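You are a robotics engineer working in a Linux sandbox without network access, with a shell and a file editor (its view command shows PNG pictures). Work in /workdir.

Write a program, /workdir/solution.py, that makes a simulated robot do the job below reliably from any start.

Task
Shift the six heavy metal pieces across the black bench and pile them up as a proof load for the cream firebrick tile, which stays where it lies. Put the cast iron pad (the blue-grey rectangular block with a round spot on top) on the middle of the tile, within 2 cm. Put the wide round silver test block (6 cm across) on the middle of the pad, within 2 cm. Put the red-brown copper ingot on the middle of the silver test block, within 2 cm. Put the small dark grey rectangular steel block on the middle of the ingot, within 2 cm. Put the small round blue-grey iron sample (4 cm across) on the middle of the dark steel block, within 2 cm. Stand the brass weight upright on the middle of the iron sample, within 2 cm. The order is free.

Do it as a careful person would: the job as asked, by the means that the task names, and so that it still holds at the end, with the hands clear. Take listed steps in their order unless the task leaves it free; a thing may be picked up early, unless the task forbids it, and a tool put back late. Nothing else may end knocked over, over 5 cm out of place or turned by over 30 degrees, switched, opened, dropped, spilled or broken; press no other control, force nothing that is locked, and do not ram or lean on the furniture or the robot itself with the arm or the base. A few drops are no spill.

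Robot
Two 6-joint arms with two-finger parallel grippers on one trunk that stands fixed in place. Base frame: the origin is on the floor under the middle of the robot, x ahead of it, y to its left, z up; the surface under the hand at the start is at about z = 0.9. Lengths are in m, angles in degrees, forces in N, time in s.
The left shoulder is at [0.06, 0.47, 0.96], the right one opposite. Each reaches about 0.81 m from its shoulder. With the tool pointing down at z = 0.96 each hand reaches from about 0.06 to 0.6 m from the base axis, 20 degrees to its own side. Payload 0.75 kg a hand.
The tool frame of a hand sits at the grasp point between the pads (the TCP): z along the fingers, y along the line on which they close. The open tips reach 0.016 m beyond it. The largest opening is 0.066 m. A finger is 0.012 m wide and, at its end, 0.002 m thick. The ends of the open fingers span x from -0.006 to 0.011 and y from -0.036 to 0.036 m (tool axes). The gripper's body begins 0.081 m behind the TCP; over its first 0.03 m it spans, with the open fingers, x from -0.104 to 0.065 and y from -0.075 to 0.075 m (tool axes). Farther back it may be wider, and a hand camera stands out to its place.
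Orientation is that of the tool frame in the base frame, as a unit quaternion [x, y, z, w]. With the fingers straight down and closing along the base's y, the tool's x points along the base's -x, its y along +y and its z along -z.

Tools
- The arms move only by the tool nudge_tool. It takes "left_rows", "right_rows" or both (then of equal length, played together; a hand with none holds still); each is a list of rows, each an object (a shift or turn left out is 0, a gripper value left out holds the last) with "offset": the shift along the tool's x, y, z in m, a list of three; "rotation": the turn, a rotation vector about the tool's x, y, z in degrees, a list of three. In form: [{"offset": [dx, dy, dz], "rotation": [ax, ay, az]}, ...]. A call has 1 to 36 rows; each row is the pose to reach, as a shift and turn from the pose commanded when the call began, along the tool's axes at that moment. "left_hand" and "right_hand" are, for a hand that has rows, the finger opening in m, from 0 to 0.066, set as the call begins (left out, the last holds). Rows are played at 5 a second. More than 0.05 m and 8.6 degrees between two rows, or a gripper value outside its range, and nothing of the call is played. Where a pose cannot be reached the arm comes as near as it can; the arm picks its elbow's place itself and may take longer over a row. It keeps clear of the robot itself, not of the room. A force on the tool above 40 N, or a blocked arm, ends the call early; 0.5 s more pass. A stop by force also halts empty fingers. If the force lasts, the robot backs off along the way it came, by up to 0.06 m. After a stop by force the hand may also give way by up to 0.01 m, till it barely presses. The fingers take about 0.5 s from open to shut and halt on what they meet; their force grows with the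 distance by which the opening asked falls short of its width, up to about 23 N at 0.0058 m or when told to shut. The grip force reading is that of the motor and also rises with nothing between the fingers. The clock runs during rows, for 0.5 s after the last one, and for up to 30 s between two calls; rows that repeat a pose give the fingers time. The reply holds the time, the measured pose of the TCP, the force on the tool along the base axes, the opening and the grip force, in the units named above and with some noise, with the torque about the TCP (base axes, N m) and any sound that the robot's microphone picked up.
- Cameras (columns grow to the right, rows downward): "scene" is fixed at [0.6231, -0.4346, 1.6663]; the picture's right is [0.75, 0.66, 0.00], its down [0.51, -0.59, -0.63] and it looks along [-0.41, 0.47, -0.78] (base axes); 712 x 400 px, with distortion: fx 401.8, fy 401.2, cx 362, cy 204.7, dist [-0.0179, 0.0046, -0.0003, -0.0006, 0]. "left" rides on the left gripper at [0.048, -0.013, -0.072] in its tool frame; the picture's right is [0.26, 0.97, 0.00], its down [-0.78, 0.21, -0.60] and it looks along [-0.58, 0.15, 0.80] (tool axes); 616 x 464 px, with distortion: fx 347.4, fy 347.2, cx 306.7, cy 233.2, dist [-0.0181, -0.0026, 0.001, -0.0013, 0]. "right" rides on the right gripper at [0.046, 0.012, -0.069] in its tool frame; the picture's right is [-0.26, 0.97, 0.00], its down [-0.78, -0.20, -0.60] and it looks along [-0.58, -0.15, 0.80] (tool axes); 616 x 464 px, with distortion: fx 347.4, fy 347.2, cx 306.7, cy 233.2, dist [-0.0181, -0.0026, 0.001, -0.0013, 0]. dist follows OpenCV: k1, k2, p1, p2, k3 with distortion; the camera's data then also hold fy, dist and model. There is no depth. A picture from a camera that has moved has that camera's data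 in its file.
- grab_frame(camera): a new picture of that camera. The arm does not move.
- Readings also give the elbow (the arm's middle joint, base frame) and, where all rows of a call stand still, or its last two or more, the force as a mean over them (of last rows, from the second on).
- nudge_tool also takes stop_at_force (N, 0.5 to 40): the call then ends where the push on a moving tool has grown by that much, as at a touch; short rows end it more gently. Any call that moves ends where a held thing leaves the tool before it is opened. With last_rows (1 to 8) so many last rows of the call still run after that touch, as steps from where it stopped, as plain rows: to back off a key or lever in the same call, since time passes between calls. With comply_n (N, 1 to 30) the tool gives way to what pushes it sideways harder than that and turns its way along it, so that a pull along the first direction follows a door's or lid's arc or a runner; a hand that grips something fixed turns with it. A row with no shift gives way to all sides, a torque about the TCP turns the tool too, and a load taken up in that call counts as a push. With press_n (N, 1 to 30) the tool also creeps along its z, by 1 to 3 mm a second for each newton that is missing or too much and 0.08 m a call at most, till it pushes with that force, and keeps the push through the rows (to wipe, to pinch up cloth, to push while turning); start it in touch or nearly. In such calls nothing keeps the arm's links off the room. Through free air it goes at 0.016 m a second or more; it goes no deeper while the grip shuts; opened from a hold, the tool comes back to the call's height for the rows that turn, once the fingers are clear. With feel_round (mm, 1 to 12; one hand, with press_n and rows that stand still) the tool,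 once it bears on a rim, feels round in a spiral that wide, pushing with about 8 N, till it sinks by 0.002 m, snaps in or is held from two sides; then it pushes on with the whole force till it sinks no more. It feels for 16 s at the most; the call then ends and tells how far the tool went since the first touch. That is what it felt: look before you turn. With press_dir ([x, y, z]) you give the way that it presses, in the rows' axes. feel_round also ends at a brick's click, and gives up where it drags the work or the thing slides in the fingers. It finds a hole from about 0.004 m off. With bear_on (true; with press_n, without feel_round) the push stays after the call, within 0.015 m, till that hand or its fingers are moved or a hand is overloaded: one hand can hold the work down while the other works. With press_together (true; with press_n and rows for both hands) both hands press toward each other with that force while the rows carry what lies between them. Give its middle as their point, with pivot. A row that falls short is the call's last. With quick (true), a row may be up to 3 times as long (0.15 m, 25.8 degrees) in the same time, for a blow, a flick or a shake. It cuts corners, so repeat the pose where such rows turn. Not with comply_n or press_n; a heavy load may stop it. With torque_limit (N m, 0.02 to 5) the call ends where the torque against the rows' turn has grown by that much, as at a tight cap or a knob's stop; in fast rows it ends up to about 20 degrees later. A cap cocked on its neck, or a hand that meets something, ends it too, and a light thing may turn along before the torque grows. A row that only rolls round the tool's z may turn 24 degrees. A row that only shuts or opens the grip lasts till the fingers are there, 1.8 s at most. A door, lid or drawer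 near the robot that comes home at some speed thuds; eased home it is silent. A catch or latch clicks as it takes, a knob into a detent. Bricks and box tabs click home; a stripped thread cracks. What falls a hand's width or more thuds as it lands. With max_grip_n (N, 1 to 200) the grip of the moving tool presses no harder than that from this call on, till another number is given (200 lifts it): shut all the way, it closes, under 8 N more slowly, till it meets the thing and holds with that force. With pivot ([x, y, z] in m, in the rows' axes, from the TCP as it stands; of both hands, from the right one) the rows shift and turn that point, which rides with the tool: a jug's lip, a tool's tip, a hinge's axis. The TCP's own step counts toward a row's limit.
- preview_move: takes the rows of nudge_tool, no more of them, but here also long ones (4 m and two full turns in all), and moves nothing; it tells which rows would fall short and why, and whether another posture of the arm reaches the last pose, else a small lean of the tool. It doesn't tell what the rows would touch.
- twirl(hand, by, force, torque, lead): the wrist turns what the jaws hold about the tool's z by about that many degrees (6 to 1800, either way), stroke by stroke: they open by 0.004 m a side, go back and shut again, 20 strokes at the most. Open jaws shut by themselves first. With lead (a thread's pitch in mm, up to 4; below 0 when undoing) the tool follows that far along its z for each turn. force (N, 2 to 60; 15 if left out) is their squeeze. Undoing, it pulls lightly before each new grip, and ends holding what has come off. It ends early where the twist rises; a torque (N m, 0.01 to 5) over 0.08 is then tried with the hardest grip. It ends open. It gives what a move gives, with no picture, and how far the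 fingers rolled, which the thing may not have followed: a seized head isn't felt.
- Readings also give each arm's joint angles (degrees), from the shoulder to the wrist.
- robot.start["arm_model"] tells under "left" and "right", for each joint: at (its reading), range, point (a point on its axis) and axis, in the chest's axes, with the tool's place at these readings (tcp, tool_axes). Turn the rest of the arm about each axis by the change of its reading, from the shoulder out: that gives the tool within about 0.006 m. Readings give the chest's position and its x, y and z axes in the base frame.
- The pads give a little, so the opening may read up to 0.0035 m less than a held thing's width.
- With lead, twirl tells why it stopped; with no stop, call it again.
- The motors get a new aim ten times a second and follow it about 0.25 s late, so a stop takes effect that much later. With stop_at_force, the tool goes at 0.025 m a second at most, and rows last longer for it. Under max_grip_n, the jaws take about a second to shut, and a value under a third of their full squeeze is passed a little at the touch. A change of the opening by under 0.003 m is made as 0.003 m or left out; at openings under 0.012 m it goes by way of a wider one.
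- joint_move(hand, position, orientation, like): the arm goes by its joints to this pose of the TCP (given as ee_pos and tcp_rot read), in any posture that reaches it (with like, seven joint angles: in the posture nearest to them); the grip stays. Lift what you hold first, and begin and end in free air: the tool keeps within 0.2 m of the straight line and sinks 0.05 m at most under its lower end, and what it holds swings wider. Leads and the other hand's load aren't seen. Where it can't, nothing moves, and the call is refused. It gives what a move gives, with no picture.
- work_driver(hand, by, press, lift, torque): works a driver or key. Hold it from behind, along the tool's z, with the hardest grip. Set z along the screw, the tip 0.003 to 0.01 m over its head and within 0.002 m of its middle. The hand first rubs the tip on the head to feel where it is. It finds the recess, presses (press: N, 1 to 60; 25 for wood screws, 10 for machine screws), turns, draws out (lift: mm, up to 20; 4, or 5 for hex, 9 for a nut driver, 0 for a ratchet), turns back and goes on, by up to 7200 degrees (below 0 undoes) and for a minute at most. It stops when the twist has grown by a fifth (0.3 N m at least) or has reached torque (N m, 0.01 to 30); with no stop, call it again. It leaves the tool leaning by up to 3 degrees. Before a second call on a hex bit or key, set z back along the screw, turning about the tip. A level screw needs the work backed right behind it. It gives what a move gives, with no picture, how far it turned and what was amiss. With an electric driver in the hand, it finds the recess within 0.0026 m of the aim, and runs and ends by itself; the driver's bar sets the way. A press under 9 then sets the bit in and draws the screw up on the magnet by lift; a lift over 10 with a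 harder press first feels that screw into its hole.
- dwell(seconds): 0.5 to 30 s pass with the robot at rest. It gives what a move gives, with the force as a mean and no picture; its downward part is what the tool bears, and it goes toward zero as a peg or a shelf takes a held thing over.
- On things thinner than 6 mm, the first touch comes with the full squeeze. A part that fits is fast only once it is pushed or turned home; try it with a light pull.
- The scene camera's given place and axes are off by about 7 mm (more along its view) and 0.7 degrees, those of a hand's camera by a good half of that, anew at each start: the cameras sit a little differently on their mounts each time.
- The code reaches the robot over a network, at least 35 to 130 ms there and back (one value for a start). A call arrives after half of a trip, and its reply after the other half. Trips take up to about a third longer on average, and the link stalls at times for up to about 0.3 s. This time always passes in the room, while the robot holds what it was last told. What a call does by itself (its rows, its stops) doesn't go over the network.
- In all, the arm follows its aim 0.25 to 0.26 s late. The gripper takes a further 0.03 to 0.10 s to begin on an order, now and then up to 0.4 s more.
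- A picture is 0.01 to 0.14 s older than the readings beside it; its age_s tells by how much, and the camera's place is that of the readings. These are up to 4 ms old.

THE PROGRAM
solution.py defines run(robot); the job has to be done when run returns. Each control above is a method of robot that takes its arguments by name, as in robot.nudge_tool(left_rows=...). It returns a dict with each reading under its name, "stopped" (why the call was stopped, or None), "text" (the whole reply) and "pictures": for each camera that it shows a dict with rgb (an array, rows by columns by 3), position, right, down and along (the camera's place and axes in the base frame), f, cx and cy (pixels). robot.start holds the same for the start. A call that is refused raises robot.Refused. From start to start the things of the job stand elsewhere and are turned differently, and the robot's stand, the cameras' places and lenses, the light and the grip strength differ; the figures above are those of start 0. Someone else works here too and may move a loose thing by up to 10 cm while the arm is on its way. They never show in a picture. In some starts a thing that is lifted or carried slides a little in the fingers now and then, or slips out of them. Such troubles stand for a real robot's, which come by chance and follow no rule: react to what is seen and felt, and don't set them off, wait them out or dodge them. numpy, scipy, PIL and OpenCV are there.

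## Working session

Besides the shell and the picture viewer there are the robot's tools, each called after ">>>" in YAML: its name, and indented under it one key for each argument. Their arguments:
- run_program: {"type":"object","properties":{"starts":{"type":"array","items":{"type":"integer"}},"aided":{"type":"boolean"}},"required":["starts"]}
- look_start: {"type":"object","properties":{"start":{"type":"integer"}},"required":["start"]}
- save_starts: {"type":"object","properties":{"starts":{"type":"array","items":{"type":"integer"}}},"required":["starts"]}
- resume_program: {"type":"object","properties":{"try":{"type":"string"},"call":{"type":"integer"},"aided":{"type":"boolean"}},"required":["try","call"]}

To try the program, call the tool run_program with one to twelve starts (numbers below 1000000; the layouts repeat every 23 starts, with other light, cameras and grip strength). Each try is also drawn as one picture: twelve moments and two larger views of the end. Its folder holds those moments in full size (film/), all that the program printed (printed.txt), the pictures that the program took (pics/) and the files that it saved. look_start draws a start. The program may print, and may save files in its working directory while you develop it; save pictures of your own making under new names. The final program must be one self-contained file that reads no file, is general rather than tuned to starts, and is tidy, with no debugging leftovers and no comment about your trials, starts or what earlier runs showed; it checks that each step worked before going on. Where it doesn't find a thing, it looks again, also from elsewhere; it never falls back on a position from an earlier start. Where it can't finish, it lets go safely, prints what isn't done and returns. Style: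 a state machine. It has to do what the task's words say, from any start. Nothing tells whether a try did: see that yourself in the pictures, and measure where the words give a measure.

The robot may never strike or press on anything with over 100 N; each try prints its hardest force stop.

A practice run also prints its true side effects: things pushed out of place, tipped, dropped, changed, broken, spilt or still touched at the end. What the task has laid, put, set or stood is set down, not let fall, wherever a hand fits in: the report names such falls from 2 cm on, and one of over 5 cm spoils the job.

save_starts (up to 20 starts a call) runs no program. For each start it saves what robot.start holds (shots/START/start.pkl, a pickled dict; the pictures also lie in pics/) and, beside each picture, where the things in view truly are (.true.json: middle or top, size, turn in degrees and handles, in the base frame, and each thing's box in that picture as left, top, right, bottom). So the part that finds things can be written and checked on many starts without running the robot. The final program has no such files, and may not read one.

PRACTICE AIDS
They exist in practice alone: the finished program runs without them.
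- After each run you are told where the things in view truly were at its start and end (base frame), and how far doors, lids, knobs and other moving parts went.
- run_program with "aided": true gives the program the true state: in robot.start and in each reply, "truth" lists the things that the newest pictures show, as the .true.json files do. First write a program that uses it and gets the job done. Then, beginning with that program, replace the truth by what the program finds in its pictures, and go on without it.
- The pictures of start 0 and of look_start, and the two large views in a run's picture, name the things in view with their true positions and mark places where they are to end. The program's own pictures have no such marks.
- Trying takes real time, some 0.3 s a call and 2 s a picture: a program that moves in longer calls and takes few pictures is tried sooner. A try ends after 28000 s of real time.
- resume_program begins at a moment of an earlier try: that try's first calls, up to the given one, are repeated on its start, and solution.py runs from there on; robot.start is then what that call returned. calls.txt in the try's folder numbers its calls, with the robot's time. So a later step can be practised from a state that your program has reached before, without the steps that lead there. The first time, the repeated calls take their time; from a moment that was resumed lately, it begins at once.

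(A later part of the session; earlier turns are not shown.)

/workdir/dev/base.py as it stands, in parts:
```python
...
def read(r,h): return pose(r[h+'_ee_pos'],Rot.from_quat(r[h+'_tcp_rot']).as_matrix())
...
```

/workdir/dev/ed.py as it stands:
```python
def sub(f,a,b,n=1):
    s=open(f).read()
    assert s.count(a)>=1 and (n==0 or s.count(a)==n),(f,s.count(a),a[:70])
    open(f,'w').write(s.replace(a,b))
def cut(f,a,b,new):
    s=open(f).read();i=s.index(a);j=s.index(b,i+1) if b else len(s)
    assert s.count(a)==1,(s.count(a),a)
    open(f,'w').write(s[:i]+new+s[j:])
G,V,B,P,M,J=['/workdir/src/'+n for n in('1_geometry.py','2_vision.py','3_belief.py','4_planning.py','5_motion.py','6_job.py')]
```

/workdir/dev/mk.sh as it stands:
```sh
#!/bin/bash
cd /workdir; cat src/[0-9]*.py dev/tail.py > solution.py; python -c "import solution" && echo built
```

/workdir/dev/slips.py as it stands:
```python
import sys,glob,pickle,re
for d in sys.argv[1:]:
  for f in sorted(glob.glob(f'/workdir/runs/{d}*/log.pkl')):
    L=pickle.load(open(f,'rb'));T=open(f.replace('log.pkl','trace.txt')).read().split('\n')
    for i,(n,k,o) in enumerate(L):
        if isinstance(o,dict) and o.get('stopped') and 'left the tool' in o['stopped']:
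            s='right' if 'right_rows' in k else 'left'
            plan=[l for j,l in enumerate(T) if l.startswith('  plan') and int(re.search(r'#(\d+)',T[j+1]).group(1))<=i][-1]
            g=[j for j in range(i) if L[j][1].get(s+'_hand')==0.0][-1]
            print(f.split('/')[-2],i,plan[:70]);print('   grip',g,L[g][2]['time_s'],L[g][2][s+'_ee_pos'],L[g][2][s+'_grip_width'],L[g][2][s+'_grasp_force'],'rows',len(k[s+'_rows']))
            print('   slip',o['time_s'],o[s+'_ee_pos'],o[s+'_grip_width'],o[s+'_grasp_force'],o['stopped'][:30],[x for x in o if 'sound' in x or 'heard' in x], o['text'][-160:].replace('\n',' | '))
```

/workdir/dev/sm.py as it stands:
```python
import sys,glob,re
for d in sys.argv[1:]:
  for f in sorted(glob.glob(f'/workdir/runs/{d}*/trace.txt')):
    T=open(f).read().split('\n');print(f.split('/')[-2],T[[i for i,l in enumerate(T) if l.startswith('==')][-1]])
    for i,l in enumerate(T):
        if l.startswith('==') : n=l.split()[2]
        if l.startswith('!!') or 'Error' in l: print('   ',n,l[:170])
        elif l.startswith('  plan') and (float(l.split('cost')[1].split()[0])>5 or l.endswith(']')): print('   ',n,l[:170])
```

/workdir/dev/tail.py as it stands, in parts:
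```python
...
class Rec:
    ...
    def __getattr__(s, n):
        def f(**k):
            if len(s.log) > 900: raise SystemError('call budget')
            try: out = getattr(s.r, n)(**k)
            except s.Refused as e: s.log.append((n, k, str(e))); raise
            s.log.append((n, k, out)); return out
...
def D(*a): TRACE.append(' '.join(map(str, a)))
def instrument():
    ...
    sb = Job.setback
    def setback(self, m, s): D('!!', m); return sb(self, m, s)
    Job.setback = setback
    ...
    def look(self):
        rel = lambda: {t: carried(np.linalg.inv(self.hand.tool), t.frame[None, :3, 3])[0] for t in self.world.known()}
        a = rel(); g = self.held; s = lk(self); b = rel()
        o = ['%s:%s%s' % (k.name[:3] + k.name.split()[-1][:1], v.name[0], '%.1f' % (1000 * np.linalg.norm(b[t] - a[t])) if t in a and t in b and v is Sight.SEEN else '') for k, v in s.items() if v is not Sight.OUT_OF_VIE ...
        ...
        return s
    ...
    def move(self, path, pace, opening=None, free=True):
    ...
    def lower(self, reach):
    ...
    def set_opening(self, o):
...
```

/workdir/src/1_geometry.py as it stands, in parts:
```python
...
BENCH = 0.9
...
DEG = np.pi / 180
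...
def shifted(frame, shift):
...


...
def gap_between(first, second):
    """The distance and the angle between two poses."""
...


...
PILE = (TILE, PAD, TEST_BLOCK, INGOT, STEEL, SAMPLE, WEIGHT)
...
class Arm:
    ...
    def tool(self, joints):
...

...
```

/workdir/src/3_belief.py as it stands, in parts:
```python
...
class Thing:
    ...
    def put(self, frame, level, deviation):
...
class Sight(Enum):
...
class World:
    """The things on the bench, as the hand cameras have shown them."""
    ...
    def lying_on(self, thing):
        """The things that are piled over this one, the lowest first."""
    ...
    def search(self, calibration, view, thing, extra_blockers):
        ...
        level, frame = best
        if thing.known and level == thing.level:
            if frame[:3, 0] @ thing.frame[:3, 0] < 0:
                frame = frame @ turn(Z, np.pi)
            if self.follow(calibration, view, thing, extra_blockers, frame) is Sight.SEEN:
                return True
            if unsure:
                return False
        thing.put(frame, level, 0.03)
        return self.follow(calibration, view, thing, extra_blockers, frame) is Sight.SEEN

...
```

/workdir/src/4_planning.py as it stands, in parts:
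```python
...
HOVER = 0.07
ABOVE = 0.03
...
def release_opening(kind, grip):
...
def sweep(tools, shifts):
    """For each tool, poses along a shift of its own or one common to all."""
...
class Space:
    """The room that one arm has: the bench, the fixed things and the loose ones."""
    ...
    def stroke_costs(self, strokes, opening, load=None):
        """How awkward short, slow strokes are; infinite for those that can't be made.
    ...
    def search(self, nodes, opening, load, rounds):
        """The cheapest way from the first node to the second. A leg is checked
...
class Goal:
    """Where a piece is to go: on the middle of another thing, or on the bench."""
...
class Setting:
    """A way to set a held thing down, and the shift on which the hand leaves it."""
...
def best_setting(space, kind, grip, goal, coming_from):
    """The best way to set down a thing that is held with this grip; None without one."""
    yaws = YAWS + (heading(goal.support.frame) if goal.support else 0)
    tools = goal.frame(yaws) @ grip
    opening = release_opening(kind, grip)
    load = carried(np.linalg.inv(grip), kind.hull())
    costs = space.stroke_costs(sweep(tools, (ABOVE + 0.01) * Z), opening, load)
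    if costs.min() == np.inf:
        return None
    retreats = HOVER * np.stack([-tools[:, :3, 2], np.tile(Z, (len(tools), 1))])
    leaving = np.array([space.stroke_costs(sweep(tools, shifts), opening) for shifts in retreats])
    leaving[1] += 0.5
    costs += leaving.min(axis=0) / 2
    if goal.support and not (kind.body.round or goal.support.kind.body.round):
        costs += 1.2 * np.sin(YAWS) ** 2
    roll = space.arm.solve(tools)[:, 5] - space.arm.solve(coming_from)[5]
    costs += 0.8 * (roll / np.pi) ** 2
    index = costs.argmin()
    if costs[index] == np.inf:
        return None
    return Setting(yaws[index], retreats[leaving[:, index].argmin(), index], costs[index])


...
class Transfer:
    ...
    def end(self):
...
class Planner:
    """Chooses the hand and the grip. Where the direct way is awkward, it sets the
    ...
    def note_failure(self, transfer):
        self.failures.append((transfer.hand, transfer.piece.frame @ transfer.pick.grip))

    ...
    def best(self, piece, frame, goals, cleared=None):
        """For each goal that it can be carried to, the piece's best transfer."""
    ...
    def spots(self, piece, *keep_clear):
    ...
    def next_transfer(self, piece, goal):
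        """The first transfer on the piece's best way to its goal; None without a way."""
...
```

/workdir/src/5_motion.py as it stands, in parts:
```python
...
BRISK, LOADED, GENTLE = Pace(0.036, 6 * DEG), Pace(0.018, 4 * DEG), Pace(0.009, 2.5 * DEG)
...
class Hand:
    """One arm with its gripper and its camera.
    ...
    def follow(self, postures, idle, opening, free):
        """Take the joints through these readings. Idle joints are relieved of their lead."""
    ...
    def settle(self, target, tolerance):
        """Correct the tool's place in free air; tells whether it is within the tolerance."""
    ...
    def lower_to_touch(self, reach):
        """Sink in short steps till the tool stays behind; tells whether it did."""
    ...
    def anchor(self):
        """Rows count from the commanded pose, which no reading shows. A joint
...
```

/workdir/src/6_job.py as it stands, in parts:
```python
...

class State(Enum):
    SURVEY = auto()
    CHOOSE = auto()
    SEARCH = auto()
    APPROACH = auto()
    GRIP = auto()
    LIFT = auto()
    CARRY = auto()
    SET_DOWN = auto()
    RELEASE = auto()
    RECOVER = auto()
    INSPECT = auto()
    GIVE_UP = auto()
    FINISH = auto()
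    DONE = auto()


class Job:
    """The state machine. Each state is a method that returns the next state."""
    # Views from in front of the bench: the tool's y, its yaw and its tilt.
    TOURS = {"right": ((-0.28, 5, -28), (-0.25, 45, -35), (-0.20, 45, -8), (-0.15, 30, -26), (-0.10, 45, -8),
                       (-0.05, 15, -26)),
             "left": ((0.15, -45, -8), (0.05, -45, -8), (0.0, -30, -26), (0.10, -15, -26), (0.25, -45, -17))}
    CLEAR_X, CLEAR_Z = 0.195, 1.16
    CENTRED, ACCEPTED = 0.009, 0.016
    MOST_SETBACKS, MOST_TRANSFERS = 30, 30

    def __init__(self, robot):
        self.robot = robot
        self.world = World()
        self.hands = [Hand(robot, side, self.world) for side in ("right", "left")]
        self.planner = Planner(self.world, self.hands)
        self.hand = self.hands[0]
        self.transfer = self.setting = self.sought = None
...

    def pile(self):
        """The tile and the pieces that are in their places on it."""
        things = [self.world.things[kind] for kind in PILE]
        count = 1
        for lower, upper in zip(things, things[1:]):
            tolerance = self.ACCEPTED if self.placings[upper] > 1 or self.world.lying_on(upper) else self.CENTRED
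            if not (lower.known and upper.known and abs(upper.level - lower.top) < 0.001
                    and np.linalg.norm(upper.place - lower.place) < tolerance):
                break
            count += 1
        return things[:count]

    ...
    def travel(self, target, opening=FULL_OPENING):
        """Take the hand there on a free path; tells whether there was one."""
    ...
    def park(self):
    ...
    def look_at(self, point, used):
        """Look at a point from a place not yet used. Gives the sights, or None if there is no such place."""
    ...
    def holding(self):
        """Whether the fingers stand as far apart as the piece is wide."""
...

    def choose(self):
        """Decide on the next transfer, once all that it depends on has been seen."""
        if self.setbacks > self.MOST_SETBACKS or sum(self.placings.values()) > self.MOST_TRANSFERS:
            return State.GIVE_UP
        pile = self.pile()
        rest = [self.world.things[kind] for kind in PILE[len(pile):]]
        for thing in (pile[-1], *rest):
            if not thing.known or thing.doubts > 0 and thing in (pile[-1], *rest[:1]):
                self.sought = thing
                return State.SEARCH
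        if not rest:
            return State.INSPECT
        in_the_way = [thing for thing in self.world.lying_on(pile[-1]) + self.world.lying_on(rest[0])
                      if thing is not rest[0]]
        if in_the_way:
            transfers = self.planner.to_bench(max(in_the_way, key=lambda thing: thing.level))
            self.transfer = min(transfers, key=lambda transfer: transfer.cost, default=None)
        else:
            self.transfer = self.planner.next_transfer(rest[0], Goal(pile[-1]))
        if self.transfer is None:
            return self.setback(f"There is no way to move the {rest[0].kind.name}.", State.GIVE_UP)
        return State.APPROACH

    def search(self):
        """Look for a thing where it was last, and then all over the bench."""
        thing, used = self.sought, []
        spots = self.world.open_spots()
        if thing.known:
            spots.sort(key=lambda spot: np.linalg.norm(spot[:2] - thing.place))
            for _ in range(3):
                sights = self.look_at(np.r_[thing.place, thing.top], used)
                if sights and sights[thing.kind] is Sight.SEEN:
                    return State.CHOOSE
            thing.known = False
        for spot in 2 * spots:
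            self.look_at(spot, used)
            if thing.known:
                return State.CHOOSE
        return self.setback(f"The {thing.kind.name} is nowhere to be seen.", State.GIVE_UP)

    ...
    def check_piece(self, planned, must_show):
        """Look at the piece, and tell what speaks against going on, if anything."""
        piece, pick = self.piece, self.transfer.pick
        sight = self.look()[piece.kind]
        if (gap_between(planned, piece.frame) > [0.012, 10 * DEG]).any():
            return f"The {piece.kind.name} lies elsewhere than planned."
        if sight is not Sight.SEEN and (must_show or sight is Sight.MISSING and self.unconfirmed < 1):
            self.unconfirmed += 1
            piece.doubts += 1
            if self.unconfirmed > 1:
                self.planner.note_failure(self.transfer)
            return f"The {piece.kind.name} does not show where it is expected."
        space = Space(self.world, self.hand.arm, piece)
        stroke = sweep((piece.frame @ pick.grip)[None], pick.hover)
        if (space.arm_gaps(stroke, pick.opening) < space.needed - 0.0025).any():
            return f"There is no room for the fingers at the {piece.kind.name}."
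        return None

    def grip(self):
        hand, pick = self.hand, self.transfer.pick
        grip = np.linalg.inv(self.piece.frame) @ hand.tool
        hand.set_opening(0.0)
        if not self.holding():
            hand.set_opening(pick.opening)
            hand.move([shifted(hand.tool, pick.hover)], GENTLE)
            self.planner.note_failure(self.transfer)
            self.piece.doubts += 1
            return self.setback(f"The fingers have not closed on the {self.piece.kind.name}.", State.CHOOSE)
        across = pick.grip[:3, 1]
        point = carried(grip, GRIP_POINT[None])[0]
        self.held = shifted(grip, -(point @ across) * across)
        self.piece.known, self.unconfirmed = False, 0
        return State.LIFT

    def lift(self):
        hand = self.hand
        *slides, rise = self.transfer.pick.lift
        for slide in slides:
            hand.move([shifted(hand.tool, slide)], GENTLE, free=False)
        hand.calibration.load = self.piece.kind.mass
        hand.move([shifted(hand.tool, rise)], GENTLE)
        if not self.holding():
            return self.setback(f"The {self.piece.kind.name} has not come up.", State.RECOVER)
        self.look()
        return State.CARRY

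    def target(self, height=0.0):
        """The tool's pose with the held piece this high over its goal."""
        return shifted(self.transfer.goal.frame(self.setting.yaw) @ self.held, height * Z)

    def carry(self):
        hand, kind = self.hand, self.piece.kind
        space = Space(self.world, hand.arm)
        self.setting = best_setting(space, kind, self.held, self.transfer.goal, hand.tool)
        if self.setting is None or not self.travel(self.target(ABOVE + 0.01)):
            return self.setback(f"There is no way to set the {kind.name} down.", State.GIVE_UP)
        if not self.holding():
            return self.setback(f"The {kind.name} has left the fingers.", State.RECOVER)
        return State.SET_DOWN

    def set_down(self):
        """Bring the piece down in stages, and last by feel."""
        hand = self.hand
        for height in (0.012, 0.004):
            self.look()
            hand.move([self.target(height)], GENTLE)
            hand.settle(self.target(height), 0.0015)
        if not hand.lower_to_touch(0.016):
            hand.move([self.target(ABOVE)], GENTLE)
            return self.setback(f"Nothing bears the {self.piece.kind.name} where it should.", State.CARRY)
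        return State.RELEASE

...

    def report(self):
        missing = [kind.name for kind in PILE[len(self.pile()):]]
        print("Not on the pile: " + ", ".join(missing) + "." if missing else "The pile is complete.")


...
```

```bash
cd /workdir && python - <<'E'
exec(open('dev/ed.py').read())
cut(J,'class State(Enum):','class Job:','''class State(Enum):
    SURVEY = auto()
    CHOOSE = auto()
    SEARCH = auto()
    APPROACH = auto()
    GRIP = auto()
    DRAG = auto()
    LIFT = auto()
    CARRY = auto()
    PUT_ASIDE = auto()
    SET_DOWN = auto()
    RELEASE = auto()
    RECOVER = auto()
    INSPECT = auto()
    GIVE_UP = auto()
    FINISH = auto()
    DONE = auto()


''')
cut(J,'    MOST_SETBACKS, MOST_TRANSFERS','    def pile(self):','''    MOST_STEPS, STEPS_TO_QUIT = 260, 25

    def __init__(self, robot):
        self.robot = robot
        self.world = World()
        self.hands = [Hand(robot, side, self.world) for side in ("right", "left")]
        self.planner = Planner(self.world, self.hands)
        self.hand = self.hands[0]
        self.transfer = self.sought = self.held = None
        self.placings = Counter()
        self.surveys = self.unconfirmed = self.dead_ends = 0
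        self.inspected = self.quitting = False

    def run(self, state=State.SURVEY):
        for step in range(self.MOST_STEPS + self.STEPS_TO_QUIT):
            if state is State.DONE:
                break
            if step == self.MOST_STEPS:
                state = self.setback("The job takes too many tries.", State.GIVE_UP)
            try:
                state = getattr(self, state.name.lower())()
            except Halted as reason:
                state = self.setback(f"A move has ended early: {reason}", State.RECOVER)
        self.report()

    @staticmethod
    def setback(message, state):
        print(message)
        return state

    # ---- what the states share

    @property
    def piece(self):
        return self.transfer.piece

''')
cut(J,'    def choose(self):','    def search(self):','''    def choose(self):
        """Decide on the next transfer, once all that it depends on has been seen."""
        if self.quitting:
            return State.FINISH
        pile = self.pile()
        rest = [self.world.things[kind] for kind in PILE[len(pile):]]
        for thing in (pile[-1], *rest):
            if not thing.known or thing.doubts > 0 and thing in (pile[-1], *rest[:1]):
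                self.sought = thing
                return State.SEARCH
        if not rest:
            return State.FINISH if self.inspected else State.INSPECT
        in_the_way = [thing for thing in self.world.lying_on(pile[-1]) + self.world.lying_on(rest[0])
                      if thing is not rest[0]]
        if in_the_way:
            piece = max(in_the_way, key=lambda thing: thing.level)
            transfers = self.planner.best(piece, piece.frame, self.planner.spots(piece))
            self.transfer = min(transfers, key=lambda transfer: transfer.cost, default=None)
        else:
            piece = rest[0]
            self.transfer = self.planner.next_transfer(piece, Goal(pile[-1]))
        if self.transfer is not None:
            return State.APPROACH
        self.dead_ends += 1
        self.sought = piece
        return self.setback(f"There is no way to move the {piece.kind.name}.",
                            State.SEARCH if self.dead_ends < 4 else State.GIVE_UP)

''')
cut(J,'        if sight is not Sight.SEEN and (must_show','        space = Space(self.world, self.hand.arm, piece)','''        if (sight is Sight.MISSING or must_show and sight is not Sight.SEEN) and self.unconfirmed < 2:
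            self.unconfirmed += 1
            piece.doubts += 1
            if self.unconfirmed > 1:
                self.planner.note_failure(self.transfer)
            return f"The {piece.kind.name} does not show where it is expected."
''')
cut(J,'        self.piece.known, self.unconfirmed = False, 0','    def report(self):','''        self.piece.known, self.unconfirmed = False, 0
        return State.DRAG if self.transfer.dragged else State.LIFT

    def drag(self):
        hand = self.hand
        target = shifted(hand.tool, self.transfer.pick.stroke)
        hand.move([target], GENTLE, free=False)
        return State.RELEASE

    def lift(self):
        hand = self.hand
        hand.calibration.load = self.piece.kind.mass
        hand.move([shifted(hand.tool, self.transfer.pick.stroke)], GENTLE)
        if not self.holding():
            return self.setback(f"The {self.piece.kind.name} has not come up.", State.RECOVER)
        self.look()
        return State.CARRY

    def target(self, height=0.0):
        """The tool's pose with the held piece this high over its goal."""
        return shifted(self.transfer.end @ self.held, height * Z)

    def bring_over(self, goal):
        """Carry the piece till it hangs over the goal; tells whether there was a way."""
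        hand = self.hand
        setting = best_setting(Space(self.world, hand.arm), self.piece.kind, self.held, goal, hand.tool)
        if setting is None:
            return False
        self.transfer = replace(self.transfer, goal=goal, setting=setting)
        return self.travel(self.target(ABOVE))

    def carry(self):
        if not self.quitting and self.bring_over(self.transfer.goal):
            return State.SET_DOWN
        self.planner.note_failure(self.transfer)
        return self.setback(f"The {self.piece.kind.name} can't be taken to its goal.", State.PUT_ASIDE)

    def put_aside(self):
        """Take the held piece to a free place on the bench instead."""
        below = (self.hand.tool @ np.linalg.inv(self.held))[:2, 3]
        goals = sorted(self.planner.spots(self.piece), key=lambda goal: np.linalg.norm(goal.spot - below))
        if any(self.bring_over(goal) for goal in (*goals, Goal(spot=self.piece.place))):
            return State.SET_DOWN
        self.hand.lower_to_touch(self.hand.tool[2, 3] - BENCH)
        self.transfer = replace(self.transfer, goal=Goal(spot=below), setting=Setting(0, HOVER * Z, 0))
        return State.RELEASE

    def set_down(self):
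        """Bring the piece down in stages, and last by feel."""
        hand, name, support = self.hand, self.piece.kind.name, self.transfer.goal.support
        for height in (0.012, 0.004):
            if not self.holding():
                return self.setback(f"The {name} has left the fingers.", State.RECOVER)
            planned = self.target()
            sights = self.look()
            if support and sights[support.kind] is Sight.MISSING and support.doubts > 1:
                hand.move([shifted(planned, ABOVE * Z)], GENTLE)
                return self.setback(f"The {support.kind.name} does not show under the {name}.", State.PUT_ASIDE)
            if (gap_between(planned, self.target()) > [0.015, 12 * DEG]).any():
                hand.move([shifted(planned, ABOVE * Z)], GENTLE)
                return self.setback(f"The {name} hangs otherwise than planned.", State.CARRY)
            hand.move([self.target(height)], GENTLE)
            hand.settle(self.target(height), 0.0015)
        if not hand.lower_to_touch(0.016):
            hand.move([self.target(ABOVE)], GENTLE)
            if support:
                support.doubts += 1
            return self.setback(f"Nothing bears the {name} where it should.", State.PUT_ASIDE)
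        return State.RELEASE

    def let_go(self, level, deviation):
        """Note that the piece is no longer held, and about where it lies."""
        self.piece.put(self.hand.tool @ np.linalg.inv(self.held), level, deviation)
        self.piece.doubts = 1
        self.held, self.hand.calibration.load, self.inspected = None, 0.0, False

    def release(self):
        hand, transfer = self.hand, self.transfer
        opening = transfer.pick.opening if transfer.dragged else release_opening(self.piece.kind, self.held)
        self.let_go(transfer.end[2, 3], 0.003)
        self.placings[self.piece] += transfer.goal.support is not None
        hand.set_opening(opening)
        hand.move([shifted(hand.tool, transfer.setting.retreat)], GENTLE)
        self.look()
        return State.CHOOSE

    def recover(self):
        """After a stop: find out whether the piece is still held, and back away."""
        hand = self.hand
        if self.held is not None and self.transfer.dragged and self.holding():
            return State.RELEASE
        ways = ABOVE * np.array([-hand.tool[:3, 2], Z])
        costs = Space(self.world, hand.arm).stroke_costs(sweep(np.array([hand.tool] * 2), ways), hand.opening)
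        if self.held is not None and not self.holding():
            print(f"The {self.piece.kind.name} has slipped out.")
            self.let_go(BENCH, 0.01)
        hand.move([shifted(hand.tool, ways[costs.argmin()])], GENTLE, free=False)
        hand.anchor()
        if not (self.world.microscope_known or self.quitting):
            return State.SURVEY
        return State.CHOOSE if self.held is None else State.CARRY

    def inspect(self):
        """Look at the whole pile from the side before calling the job done."""
        top = self.pile()[-1]
        self.look_at(np.r_[top.place, top.level], [])
        self.inspected = True
        return State.CHOOSE

    def give_up(self):
        self.quitting = True
        return State.FINISH if self.held is None else State.PUT_ASIDE

    def finish(self):
        self.park()
        return State.DONE

''')
sub(P,'sweep(tools, (ABOVE + 0.01) * Z)','sweep(tools, ABOVE * Z)')
sub(P,'''        self.failures.append((transfer.hand, transfer.piece.frame @ transfer.pick.grip))''','''        self.failures.append((transfer.hand, transfer.piece.frame @ transfer.pick.grip))''')
sub(B,'''        thing.put(frame, level, 0.03)
        return self.follow(''','''        for rider in self.lying_on(thing) if thing.known else ():
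            rider.put(frame @ np.linalg.inv(thing.frame) @ rider.frame, rider.level + level - thing.level, 0.005)
        thing.put(frame, level, 0.03)
        return self.follow(''')
s=open('dev/tail.py').read()
s=s.replace("def setback(self, m, s): D('!!', m); return sb(self, m, s)","def setback(self, m, s): D('!!', m); return sb(m, s)")
s=s.replace("len(s.log) > 900","len(s.log) > 700")
open('dev/tail.py','w').write(s)
E
bash dev/mk.sh
```

```text
built
```

>>> run_program:
  starts: [3,5,8,12]

```text
start 3: the program ran to its end; ended at 579 s after 314 calls; force stops 0; side effects: none; picture: runs/015_start3/film.png
truly, at the start (base frame, m): cast iron pad middle [0.448, -0.244, 0.91], turned -90.0 degrees; firebrick tile middle [0.328, -0.115, 0.916], turned -40.0 degrees; hardness test block middle [0.344, 0.0, 0.907], turned -90.0 degrees; copper ingot sample middle [0.441, -0.148, 0.911], turned -90.0 degrees; steel block middle [0.336, 0.092, 0.912], turned 179.0 degrees; spark sample middle [0.289, 0.152, 0.909], turned 3.0 degrees; brass weight middle [0.531, -0.18, 0.929], turned -92.0 degrees; metallurgical microscope photo button middle [0.385, 0.098, 0.946], slid to -0.0 (shut 0.0, open 0.004); metallurgical microscope power switch middle [0.385, 0.05, 0.941], turned to -0.0 degrees (shut 0.0, open 24.0); microscope lamp knob middle [0.379, 0.16, 0.94], turned to 0.0 degrees (shut 0.0, open 120.0); specimen mount middle [0.349, 0.23, 0.91], turned -110.0 degrees; focus knob middle [0.46, 0.01, 0.948], turned to 0.0 degrees (shut 0.0, open 270.0); objective turret middle [0.617, 0.108, 1.017], turned to 0.0 degrees (shut 0.0, open 120.0); specimen dryer heat switch middle [0.455, 0.42, 0.943], turned to -0.0 degrees (shut 0.0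, open 24.0); dishes drawer middle [0.515, 0.07, 0.764], slid to 0.0 (shut 0.0, open 0.44)
truly, at the end (base frame, m): cast iron pad middle [0.327, -0.115, 0.942], turned -40.0 degrees; firebrick tile middle [0.328, -0.115, 0.916], turned -40.0 degrees; hardness test block middle [0.328, -0.114, 0.959], turned -91.0 degrees; copper ingot sample middle [0.328, -0.113, 0.978], turned -90.0 degrees; steel block middle [0.328, -0.114, 1.001], turned 120.0 degrees; spark sample middle [0.328, -0.112, 1.023], turned -12.0 degrees; brass weight middle [0.327, -0.112, 1.061], turned -75.0 degrees; specimen dryer power switch middle [0.455, 0.47, 0.943], turned to -0.0 degrees (shut 0.0, open 24.0); ultrasonic bath power switch middle [0.444, 0.597, 0.945], turned to -0.0 degrees (shut 0.0, open 24.0); specimen dryer heat switch middle [0.455, 0.42, 0.943], turned to -0.0 degrees (shut 0.0, open 24.0); specimen mount middle [0.349, 0.23, 0.91], turned -110.0 degrees; microscope lamp knob middle [0.379, 0.16, 0.94], turned to 0.0 degrees (shut 0.0, open 120.0)
truly, parts that move: metallurgical microscope photo button slides from 0 (shut) to 4 (open) mm: -0 at the start, -0 to -0 on the way, -0 at the end; metallurgical microscope power switch turns from 0 (shut) to 24 (open) degrees: -0 at the start, -0 to -0 on the way, -0 at the end; microscope lamp knob turns from 0 (shut) to 120 (open) degrees: 0 at the start, 0 to 0 on the way, 0 at the end; focus knob turns from 0 (shut) to 270 (open) degrees: 0 at the start, 0 to 0 on the way, 0 at the end; objective turret turns from 0 (shut) to 120 (open) degrees: 0 at the start, 0 to 0 on the way, 0 at the end; specimen dryer heat switch turns from 0 (shut) to 24 (open) degrees: -0 at the start, -0 to -0 on the way, -0 at the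 end; dishes drawer slides from 0 (shut) to 440 (open) mm: 0 at the start, 0 to 0 on the way, 0 at the end; dryer fan turns from 0 (shut) to 360 (open) degrees: 0 at the start, 0 to 0 on the way, 0 at the end
A move has ended early: stopped in row 8 (right hand): the held thing left the tool; the commanded pose is now the measured one
The silver test block has slipped out.
A move has ended early: stopped in row 5 (right hand): the held thing left the tool; the commanded pose is now the measured one
The copper ingot has slipped out.
A move has ended early: stopped in row 11 (left hand): the held thing left the tool; the commanded pose is now the measured one
The steel block has slipped out.
The pile is complete.

start 5: the program ran to its end; ended at 543 s after 296 calls; force stops 0; side effects: none; picture: runs/015_start5/film.png
truly, at the start (base frame, m): cast iron pad middle [0.389, -0.239, 0.91], turned -90.0 degrees; firebrick tile middle [0.406, -0.114, 0.916], turned -97.0 degrees; hardness test block middle [0.394, 0.002, 0.907], turned -179.0 degrees; copper ingot sample middle [0.521, -0.193, 0.911], turned -90.0 degrees; steel block middle [0.353, 0.11, 0.912], turned -80.0 degrees; spark sample middle [0.386, 0.194, 0.909], turned 76.0 degrees; brass weight middle [0.605, -0.156, 0.929], turned 139.0 degrees; microscope lamp knob middle [0.429, 0.11, 0.94], turned to 0.0 degrees (shut 0.0, open 120.0); metallurgical microscope photo button middle [0.434, 0.048, 0.946], slid to -0.0 (shut 0.0, open 0.004); metallurgical microscope power switch middle [0.435, 0.0, 0.941], turned to -0.0 degrees (shut 0.0, open 24.0); specimen mount middle [0.37, 0.258, 0.91], turned -110.0 degrees; focus knob middle [0.51, -0.04, 0.948], turned to 0.0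 degrees (shut 0.0, open 270.0); objective turret middle [0.667, 0.058, 1.017], turned to 0.0 degrees (shut 0.0, open 120.0); specimen dryer power switch middle [0.505, 0.42, 0.943], turned to -0.0 degrees (shut 0.0, open 24.0)
truly, at the end (base frame, m): cast iron pad middle [0.404, -0.114, 0.942], turned -97.0 degrees; firebrick tile middle [0.406, -0.114, 0.916], turned -97.0 degrees; hardness test block middle [0.403, -0.114, 0.959], turned 175.0 degrees; copper ingot sample middle [0.404, -0.113, 0.978], turned -75.0 degrees; steel block middle [0.402, -0.112, 1.001], turned -74.0 degrees; spark sample middle [0.405, -0.111, 1.023], turned 92.0 degrees; brass weight middle [0.406, -0.11, 1.061], turned 154.0 degrees; ultrasonic bath power switch middle [0.494, 0.547, 0.945], turned to -0.0 degrees (shut 0.0, open 24.0); bath timer knob middle [0.488, 0.645, 0.943], turned to 0.0 degrees (shut 0.0, open 120.0); specimen mount middle [0.37, 0.258, 0.91], turned -110.0 degrees
truly, parts that move: microscope lamp knob turns from 0 (shut) to 120 (open) degrees: 0 at the start, 0 to 0 on the way, 0 at the end; metallurgical microscope photo button slides from 0 (shut) to 4 (open) mm: -0 at the start, -0 to -0 on the way, -0 at the end; metallurgical microscope power switch turns from 0 (shut) to 24 (open) degrees: -0 at the start, -0 to -0 on the way, -0 at the end; focus knob turns from 0 (shut) to 270 (open) degrees: 0 at the start, 0 to 0 on the way, 0 at the end; objective turret turns from 0 (shut) to 120 (open) degrees: 0 at the start, 0 to 0 on the way, 0 at the end; specimen dryer power switch turns from 0 (shut) to 24 (open) degrees: -0 at the start, -0 to -0 on the way, -0 at the end; specimen dryer heat switch turns from 0 (shut) to 24 (open) degrees: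 -0 at the start, -0 to -0 on the way, -0 at the end; ultrasonic bath power switch turns from 0 (shut) to 24 (open) degrees: -0 at the start, -0 to -0 on the way, -0 at the end
The silver test block lies elsewhere than planned.
The pile is complete.

start 8: the program ran to its end; ended at 543 s after 289 calls; force stops 0; side effects: none; picture: runs/015_start8/film.png
truly, at the start (base frame, m): cast iron pad middle [0.382, -0.327, 0.91], turned -90.0 degrees; firebrick tile middle [0.316, -0.194, 0.916], turned 166.0 degrees; hardness test block middle [0.293, -0.015, 0.907], turned -175.0 degrees; copper ingot sample middle [0.46, -0.263, 0.911], turned -90.0 degrees; steel block middle [0.289, 0.11, 0.912], turned -177.0 degrees; spark sample middle [0.36, 0.1, 0.909], turned -90.0 degrees; brass weight middle [0.436, -0.174, 0.929], turned -34.0 degrees; ultrasonic bath power switch middle [0.444, 0.547, 0.945], turned to -0.0 degrees (shut 0.0, open 24.0); specimen dryer power switch middle [0.455, 0.42, 0.943], turned to -0.0 degrees (shut 0.0, open 24.0); ultrasonic bath start button middle [0.444, 0.588, 0.952], slid to -0.0 (shut 0.0, open 0.004); specimen dryer heat switch middle [0.455, 0.37, 0.943], turned to -0.0 degrees (shut 0.0, open 24.0); dryer fan middle [0.55, 0.38, 0.982], turned to 0.0 degrees (shut 0.0, open 360.0); metallurgical microscope power switch middle [0.385, 0.0, 0.941], turned to -0.0 degrees (shut 0.0, open 24.0); metallurgical microscope photo button middle [0.384, 0.048, 0.946], slid to -0.0 (shut 0.0, open 0.004); specimen mount middle [0.365, 0.18, 0.91], turned -110.0 degrees; microscope lamp knob middle [0.379, 0.11, 0.94], turned to 0.0 degrees (shut 0.0, open 120.0)
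truly, at the end (base frame, m): cast iron pad middle [0.316, -0.193, 0.942], turned -13.0 degrees; firebrick tile middle [0.316, -0.194, 0.916], turned 166.0 degrees; hardness test block middle [0.319, -0.19, 0.959], turned 170.0 degrees; copper ingot sample middle [0.317, -0.19, 0.978], turned -74.0 degrees; steel block middle [0.319, -0.189, 1.001], turned 106.0 degrees; spark sample middle [0.318, -0.189, 1.023], turned -99.0 degrees; brass weight middle [0.317, -0.188, 1.061], turned -19.0 degrees; specimen dryer heat switch middle [0.455, 0.37, 0.943], turned to -0.0 degrees (shut 0.0, open 24.0); dryer fan middle [0.55, 0.38, 0.982], turned to 0.0 degrees (shut 0.0, open 360.0); specimen mount middle [0.365, 0.18, 0.91], turned -110.0 degrees
truly, parts that move: ultrasonic bath power switch turns from 0 (shut) to 24 (open) degrees: -0 at the start, -0 to -0 on the way, -0 at the end; specimen dryer power switch turns from 0 (shut) to 24 (open) degrees: -0 at the start, -0 to -0 on the way, -0 at the end; ultrasonic bath start button slides from 0 (shut) to 4 (open) mm: -0 at the start, -0 to -0 on the way, -0 at the end; specimen dryer heat switch turns from 0 (shut) to 24 (open) degrees: -0 at the start, -0 to -0 on the way, -0 at the end; dryer fan turns from 0 (shut) to 360 (open) degrees: 0 at the start, 0 to 0 on the way, 0 at the end; metallurgical microscope power switch turns from 0 (shut) to 24 (open) degrees: -0 at the start, -0 to -0 on the way, -0 at the end; metallurgical microscope photo button slides from 0 (shut) to 4 (open) mm: -0 at the start, -0 to -0 on the way, -0 at the end; microscope lamp knob turns from 0 (shut) to 120 (open) degrees: 0 at the start, 0 to 0 on the way, 0 at the end
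A move has ended early: stopped in row 9 (right hand): the held thing left the tool; the commanded pose is now the measured one
The silver test block has slipped out.
The copper ingot does not show where it is expected.
A move has ended early: stopped in row 12 (right hand): the held thing left the tool; the commanded pose is now the measured one
The copper ingot has slipped out.
A move has ended early: stopped in row 9 (right hand): the held thing left the tool; the commanded pose is now the measured one
The iron sample has slipped out.
The pile is complete.

start 12: the program ran to its end; ended at 651 s after 334 calls; force stops 80, the hardest at 40 N; side effects: none; picture: runs/015_start12/film.png
truly, at the start (base frame, m): cast iron pad middle [0.42, -0.148, 0.91], turned -90.0 degrees; firebrick tile middle [0.349, 0.015, 0.916], turned -120.0 degrees; hardness test block middle [0.344, 0.135, 0.907], turned 96.0 degrees; copper ingot sample middle [0.511, -0.098, 0.911], turned -90.0 degrees; steel block middle [0.356, 0.215, 0.912], turned 78.0 degrees; spark sample middle [0.293, 0.256, 0.909], turned -74.0 degrees; brass weight middle [0.566, 0.029, 0.929], turned -158.0 degrees; metallurgical microscope photo button middle [0.384, 0.198, 0.946], slid to -0.0 (shut 0.0, open 0.004); metallurgical microscope power switch middle [0.385, 0.15, 0.941], turned to -0.0 degrees (shut 0.0, open 24.0); microscope lamp knob middle [0.379, 0.26, 0.94], turned to 0.0 degrees (shut 0.0, open 120.0); focus knob middle [0.46, 0.11, 0.948], turned to 0.0 degrees (shut 0.0, open 270.0); specimen mount middle [0.32, 0.361, 0.91], turned -110.0 degrees; objective turret middle [0.617, 0.208, 1.017], turned to 0.0 degrees (shut 0.0, open 120.0); dishes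 drawer middle [0.515, 0.17, 0.764], slid to 0.0 (shut 0.0, open 0.44)
truly, at the end (base frame, m): cast iron pad middle [0.35, 0.015, 0.942], turned -121.0 degrees; firebrick tile middle [0.349, 0.015, 0.916], turned -120.0 degrees; hardness test block middle [0.351, 0.015, 0.959], turned 86.0 degrees; copper ingot sample middle [0.352, 0.015, 0.978], turned -75.0 degrees; steel block middle [0.351, 0.014, 1.001], turned 60.0 degrees; spark sample middle [0.352, 0.012, 1.023], turned -90.0 degrees; brass weight middle [0.353, 0.01, 1.061], turned -119.0 degrees; specimen mount middle [0.32, 0.361, 0.91], turned -110.0 degrees; microscope lamp knob middle [0.379, 0.26, 0.94], turned to 0.0 degrees (shut 0.0, open 120.0); metallurgical microscope photo button middle [0.384, 0.198, 0.946], slid to -0.0 (shut 0.0, open 0.004); metallurgical microscope power switch middle [0.385, 0.15, 0.941], turned to -0.0 degrees (shut 0.0, open 24.0)
truly, parts that move: metallurgical microscope photo button slides from 0 (shut) to 4 (open) mm: -0 at the start, -0 to -0 on the way, -0 at the end; metallurgical microscope power switch turns from 0 (shut) to 24 (open) degrees: -0 at the start, -0 to -0 on the way, -0 at the end; microscope lamp knob turns from 0 (shut) to 120 (open) degrees: 0 at the start, 0 to 0 on the way, 0 at the end; focus knob turns from 0 (shut) to 270 (open) degrees: 0 at the start, 0 to 0 on the way, 0 at the end; objective turret turns from 0 (shut) to 120 (open) degrees: 0 at the start, 0 to 0 on the way, 0 at the end; dishes drawer slides from 0 (shut) to 440 (open) mm: 0 at the start, 0 to 0 on the way, 0 at the end; specimen dryer heat switch turns from 0 (shut) to 24 (open) degrees: -0 at the start, -0 to -0 on the way, -0 at the end; specimen dryer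 power switch turns from 0 (shut) to 24 (open) degrees: -0 at the start, -0 to -0 on the way, -0 at the end
 are from after the stop); the commanded pose is now the measured one
A move has ended early: stopped in row 8 (right hand): the force on the tool passed its limit at 40 N (the readings are from after the stop); the commanded pose is now the measured one
A move has ended early: stopped in row 7 (right hand): the force on the tool passed its limit at 40 N (the readings are from after the stop); the commanded pose is now the measured one
A move has ended early: stopped in row 8 (right hand): the force on the tool passed its limit at 40 N (the readings are from after the stop); the commanded pose is now the measured one
A move has ended early: stopped in row 9 (right hand): the force on the tool passed its limit at 40 N (the readings are from after the stop); the commanded pose is now the measured one
A move has ended early: stopped in row 7 (right hand): the force on the tool passed its limit at 40 N (the readings are from after the stop); the commanded pose is now the measured one
A move has ended early: stopped in row 7 (right hand): the force on the tool passed its limit at 40 N (the readings are from after the stop); the commanded pose is now the measured one
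A move has ended early: stopped in row 11 (right hand): the force on the tool passed its limit at 40 N (the readings are from after the stop); the commanded pose is now the measured one
A move has ended early: stopped in row 10 (right hand): the force on the tool passed its limit at 40 N (the readings are from after the stop); the commanded pose is now the measured one
A move has ended early: stopped in row 8 (right hand): the force on the tool passed its limit at 40 N (the readings are from after the stop); the commanded pose is now the measured one
A move has ended early: stopped in row 7 (right hand): the force on the tool passed its limit at 40 N (the readings are from after the stop); the commanded pose is now the measured one
A move has ended early: stopped in row 8 (right hand): the force on the tool passed its limit at 40 N (the readings are from after the stop); the commanded pose is now the measured one
A move has ended early: stopped in row 10 (right hand): the force on the tool passed its limit at 40 N (the readings are from after the stop); the commanded pose is now the measured one
A move has ended early: stopped in row 8 (right hand): the force on the tool passed its limit at 40 N (the readings are from after the stop); the commanded pose is now the measured one
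The pile is complete.
```

```bash
cd /workdir; python dev/slips.py 015 | cut -c1-110; python dev/sm.py 015_start12 | cut -c1-120 | head -12; grep -n "plan brass" -A24 runs/015_start12/trace.txt | cut -c1-130 | head -50; tail -32 runs/015_start12/trace.txt | cut -c1-130
```

```text
015_start3 102   plan silver test block right cost 2.5 yaw 75 tilt 20 imb 0.0 open 66
   grip 99 160.4 [0.3437, -0.0012, 0.9252] 0.0594 25.7 rows 15
   slip 166.1 [0.3396, -0.0469, 1.0131] 0.0 19.7 stopped in row 8 (right hand): [] xes: [[1.0, 0.0, 0.0], [0.0
015_start3 139   plan copper ingot right cost 0.2 yaw -90 tilt -10 imb 0.0 open 54 st
   grip 136 228.7 [0.4404, -0.1534, 0.9214] 0.0356 26.4 rows 10
   slip 234.0 [0.4232, -0.1534, 0.9787] 0.0 18.9 stopped in row 5 (right hand): [] xes: [[1.0, 0.0, 0.0], [0.0
015_start3 208   plan steel block left cost 4.6 yaw -1 tilt 50 imb 0.0 open 54 stroke
   grip 207 391.2 [0.3338, 0.0479, 0.9212] 0.0356 25.8 rows 11
   slip 394.7 [0.3363, 0.0474, 0.9614] 0.0 20.2 stopped in row 11 (left hand): [] xes: [[1.0, 0.0, 0.0], [0.0,
015_start8 88   plan silver test block right cost 1.5 yaw 60 tilt 10 imb 0.0 open 66
   grip 85 141.2 [0.2916, -0.0117, 0.9203] 0.0593 32.5 rows 13
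   slip 147.6 [0.3021, -0.0982, 0.9972] 0.0 25.5 stopped in row 9 (right hand): [] xes: [[1.0, 0.0, 0.0], [0.0
015_start8 131   plan copper ingot right cost 1.6 yaw -88 tilt -30 imb 0.0 open 54 st
   grip 130 226.7 [0.5515, -0.2873, 0.9177] 0.0359 33.1 rows 12
   slip 230.0 [0.5522, -0.2864, 0.9579] 0.0 25.8 stopped in row 12 (right hand) [] es: [[1.0, 0.0, 0.0], [0.0,
015_start8 233   plan iron sample right cost 2.8 yaw -150 tilt -30 imb 0.0 open 60 st
   grip 230 448.2 [0.3251, 0.07, 0.9164] 0.0402 33.9 rows 16
   slip 454.4 [0.3106, -0.0196, 1.0174] 0.0 24.6 stopped in row 9 (right hand): [] xes: [[1.0, 0.0, 0.0], [0.0
015_start12 == finish #334 t=645
    #101   plan silver test block left cost 6.3 yaw 165 tilt -20 imb 0.0 open 66 stroke [-10.5   2.8  30. ] to cast iron
    #149   plan steel block left cost 7.4 yaw -13 tilt 40 imb 1.4 open 66 stroke [-29.7 -29.7   0. ] to [325.1 183.2]
    #207   plan brass weight right cost 8.7 yaw 60 tilt 60 imb 0.0 open 58 stroke [-26. -45.  30.] to iron sample
    #216 !! A move has ended early: stopped in row 11 (right hand): the force on the tool passed its limit at 40 N (the 
    #217 !! A move has ended early: stopped in row 12 (right hand): the force on the tool passed its limit at 40 N (the 
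    #218 !! A move has ended early: stopped in row 13 (right hand): the force on the tool passed its limit at 40 N (the 
    #219 !! A move has ended early: stopped in row 13 (right hand): the force on the tool passed its limit at 40 N (the 
    #220 !! A move has ended early: stopped in row 12 (right hand): the force on the tool passed its limit at 40 N (the 
    #221 !! A move has ended early: stopped in row 2 (right hand): the force on the tool passed its limit at 40 N (the r
    #223 !! A move has ended early: stopped in row 13 (right hand): the force on the tool passed its limit at 40 N (the 
    #224 !! A move has ended early: stopped in row 12 (right hand): the force on the tool passed its limit at 40 N (the 
171:  plan brass weight right cost 8.7 yaw 60 tilt 60 imb 0.0 open 58 stroke [-26. -45.  30.] to iron sample
172-== approach #207 t=345
173-  move l 2 to [ 245.   498.3 1160. ] miss [-0.8  0.2 -0.2] ang 0.3
174-  move r 1 to [531.1 -30.9 969.6] miss [0.9 0.4 0.4] ang 0.4
175-  look#210 braw:S1.0 
176-  move r 1 to [543.2 -10.  955.6] miss [0.3 0.1 0.6] ang 0.2
177-  look#212 braw:S0.4 
178-  move r 1 to [561.3  21.4 934.6] miss [-0.5  0.4  0.5] ang 0.3
179-  look#214 braw:S0.6 
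180-== grip #215 t=364
181-  opening 0.0 -> 40.1 moved [0.  0.4 0.1]
182-== lift #216 t=365
183-!! A move has ended early: stopped in row 11 (right hand): the force on the tool passed its limit at 40 N (the readings are fr
184-== recover #217 t=368
185-!! A move has ended early: stopped in row 12 (right hand): the force on the tool passed its limit at 40 N (the readings are fr
186-== recover #218 t=371
187-!! A move has ended early: stopped in row 13 (right hand): the force on the tool passed its limit at 40 N (the readings are fr
188-== recover #219 t=374
189-!! A move has ended early: stopped in row 13 (right hand): the force on the tool passed its limit at 40 N (the readings are fr
190-== recover #220 t=377
191-!! A move has ended early: stopped in row 12 (right hand): the force on the tool passed its limit at 40 N (the readings are fr
192-== recover #221 t=380
193-!! A move has ended early: stopped in row 2 (right hand): the force on the tool passed its limit at 40 N (the readings are fro
194-== recover #223 t=384
195-!! A move has ended early: stopped in row 13 (right hand): the force on the tool passed its limit at 40 N (the readings are fr
== recover #292 t=567
!! A move has ended early: stopped in row 8 (right hand): the force on the tool passed its limit at 40 N (the readings are from af
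== recover #293 t=569
!! A move has ended early: stopped in row 7 (right hand): the force on the tool passed its limit at 40 N (the readings are from af
== recover #294 t=571
!! A move has ended early: stopped in row 8 (right hand): the force on the tool passed its limit at 40 N (the readings are from af
== recover #295 t=573
!! A move has ended early: stopped in row 10 (right hand): the force on the tool passed its limit at 40 N (the readings are from a
== recover #300 t=585
!! A move has ended early: stopped in row 8 (right hand): the force on the tool passed its limit at 40 N (the readings are from af
== recover #301 t=587
  move r 1 to [ 443.4  -26.2 1364.6] miss [  8.2   5.4 -13.8] ang 1.5
== carry #310 t=605
  move r 2 to [ 352.3    5.5 1096.5] miss [-2.3 -0.6  0. ] ang 0.4
== set_down #323 t=632
  look#323 braw:M grip [0. 0. 0. 0. 0. 0.]
  move r 1 to [ 352.3    5.5 1078.5] miss [ 0.6 -0.3 -0.2] ang 0.5
  look#325 iros:S0.8 braw:M grip [0. 0. 0. 0. 0. 0.]
  move r 1 to [ 352.3    5.6 1070.5] miss [-0.5 -0.3 -0.1] ang 0.4
  lowered [ 0.2  1.2 -0.4] steps 2 True
== release #329 t=637
  opening 56.4 -> 56.8 moved [-0.5  0.2 -3.3]
  move r 1 to [ 368.   -51.1 1101.7] miss [2.3 0.  1.6] ang 0.4
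  look#331 iros:S0.6 braw:S3.2 
== choose #332 t=642
== inspect #332 t=642
  move r 1 to [ 331.5  -55.2 1124.2] miss [ 0.6 -0.9 -2.4] ang 0.3
  look#333 copi:S0.5 steb:S0.3 iros:S0.2 braw:S1.1 spem:S0.5 
  world firebrick [347.5  13.2 900. ] cast [348.5  13.5 932. ] silver [349.5  13.  952. ] copper [350.3  13.  967. ] steel [349.8 
== choose #334 t=645
== finish #334 t=645
  move r 1 to [ 245.  -498.1 1160. ] miss [-0.9 -0.6 -0.2] ang 0.3
```

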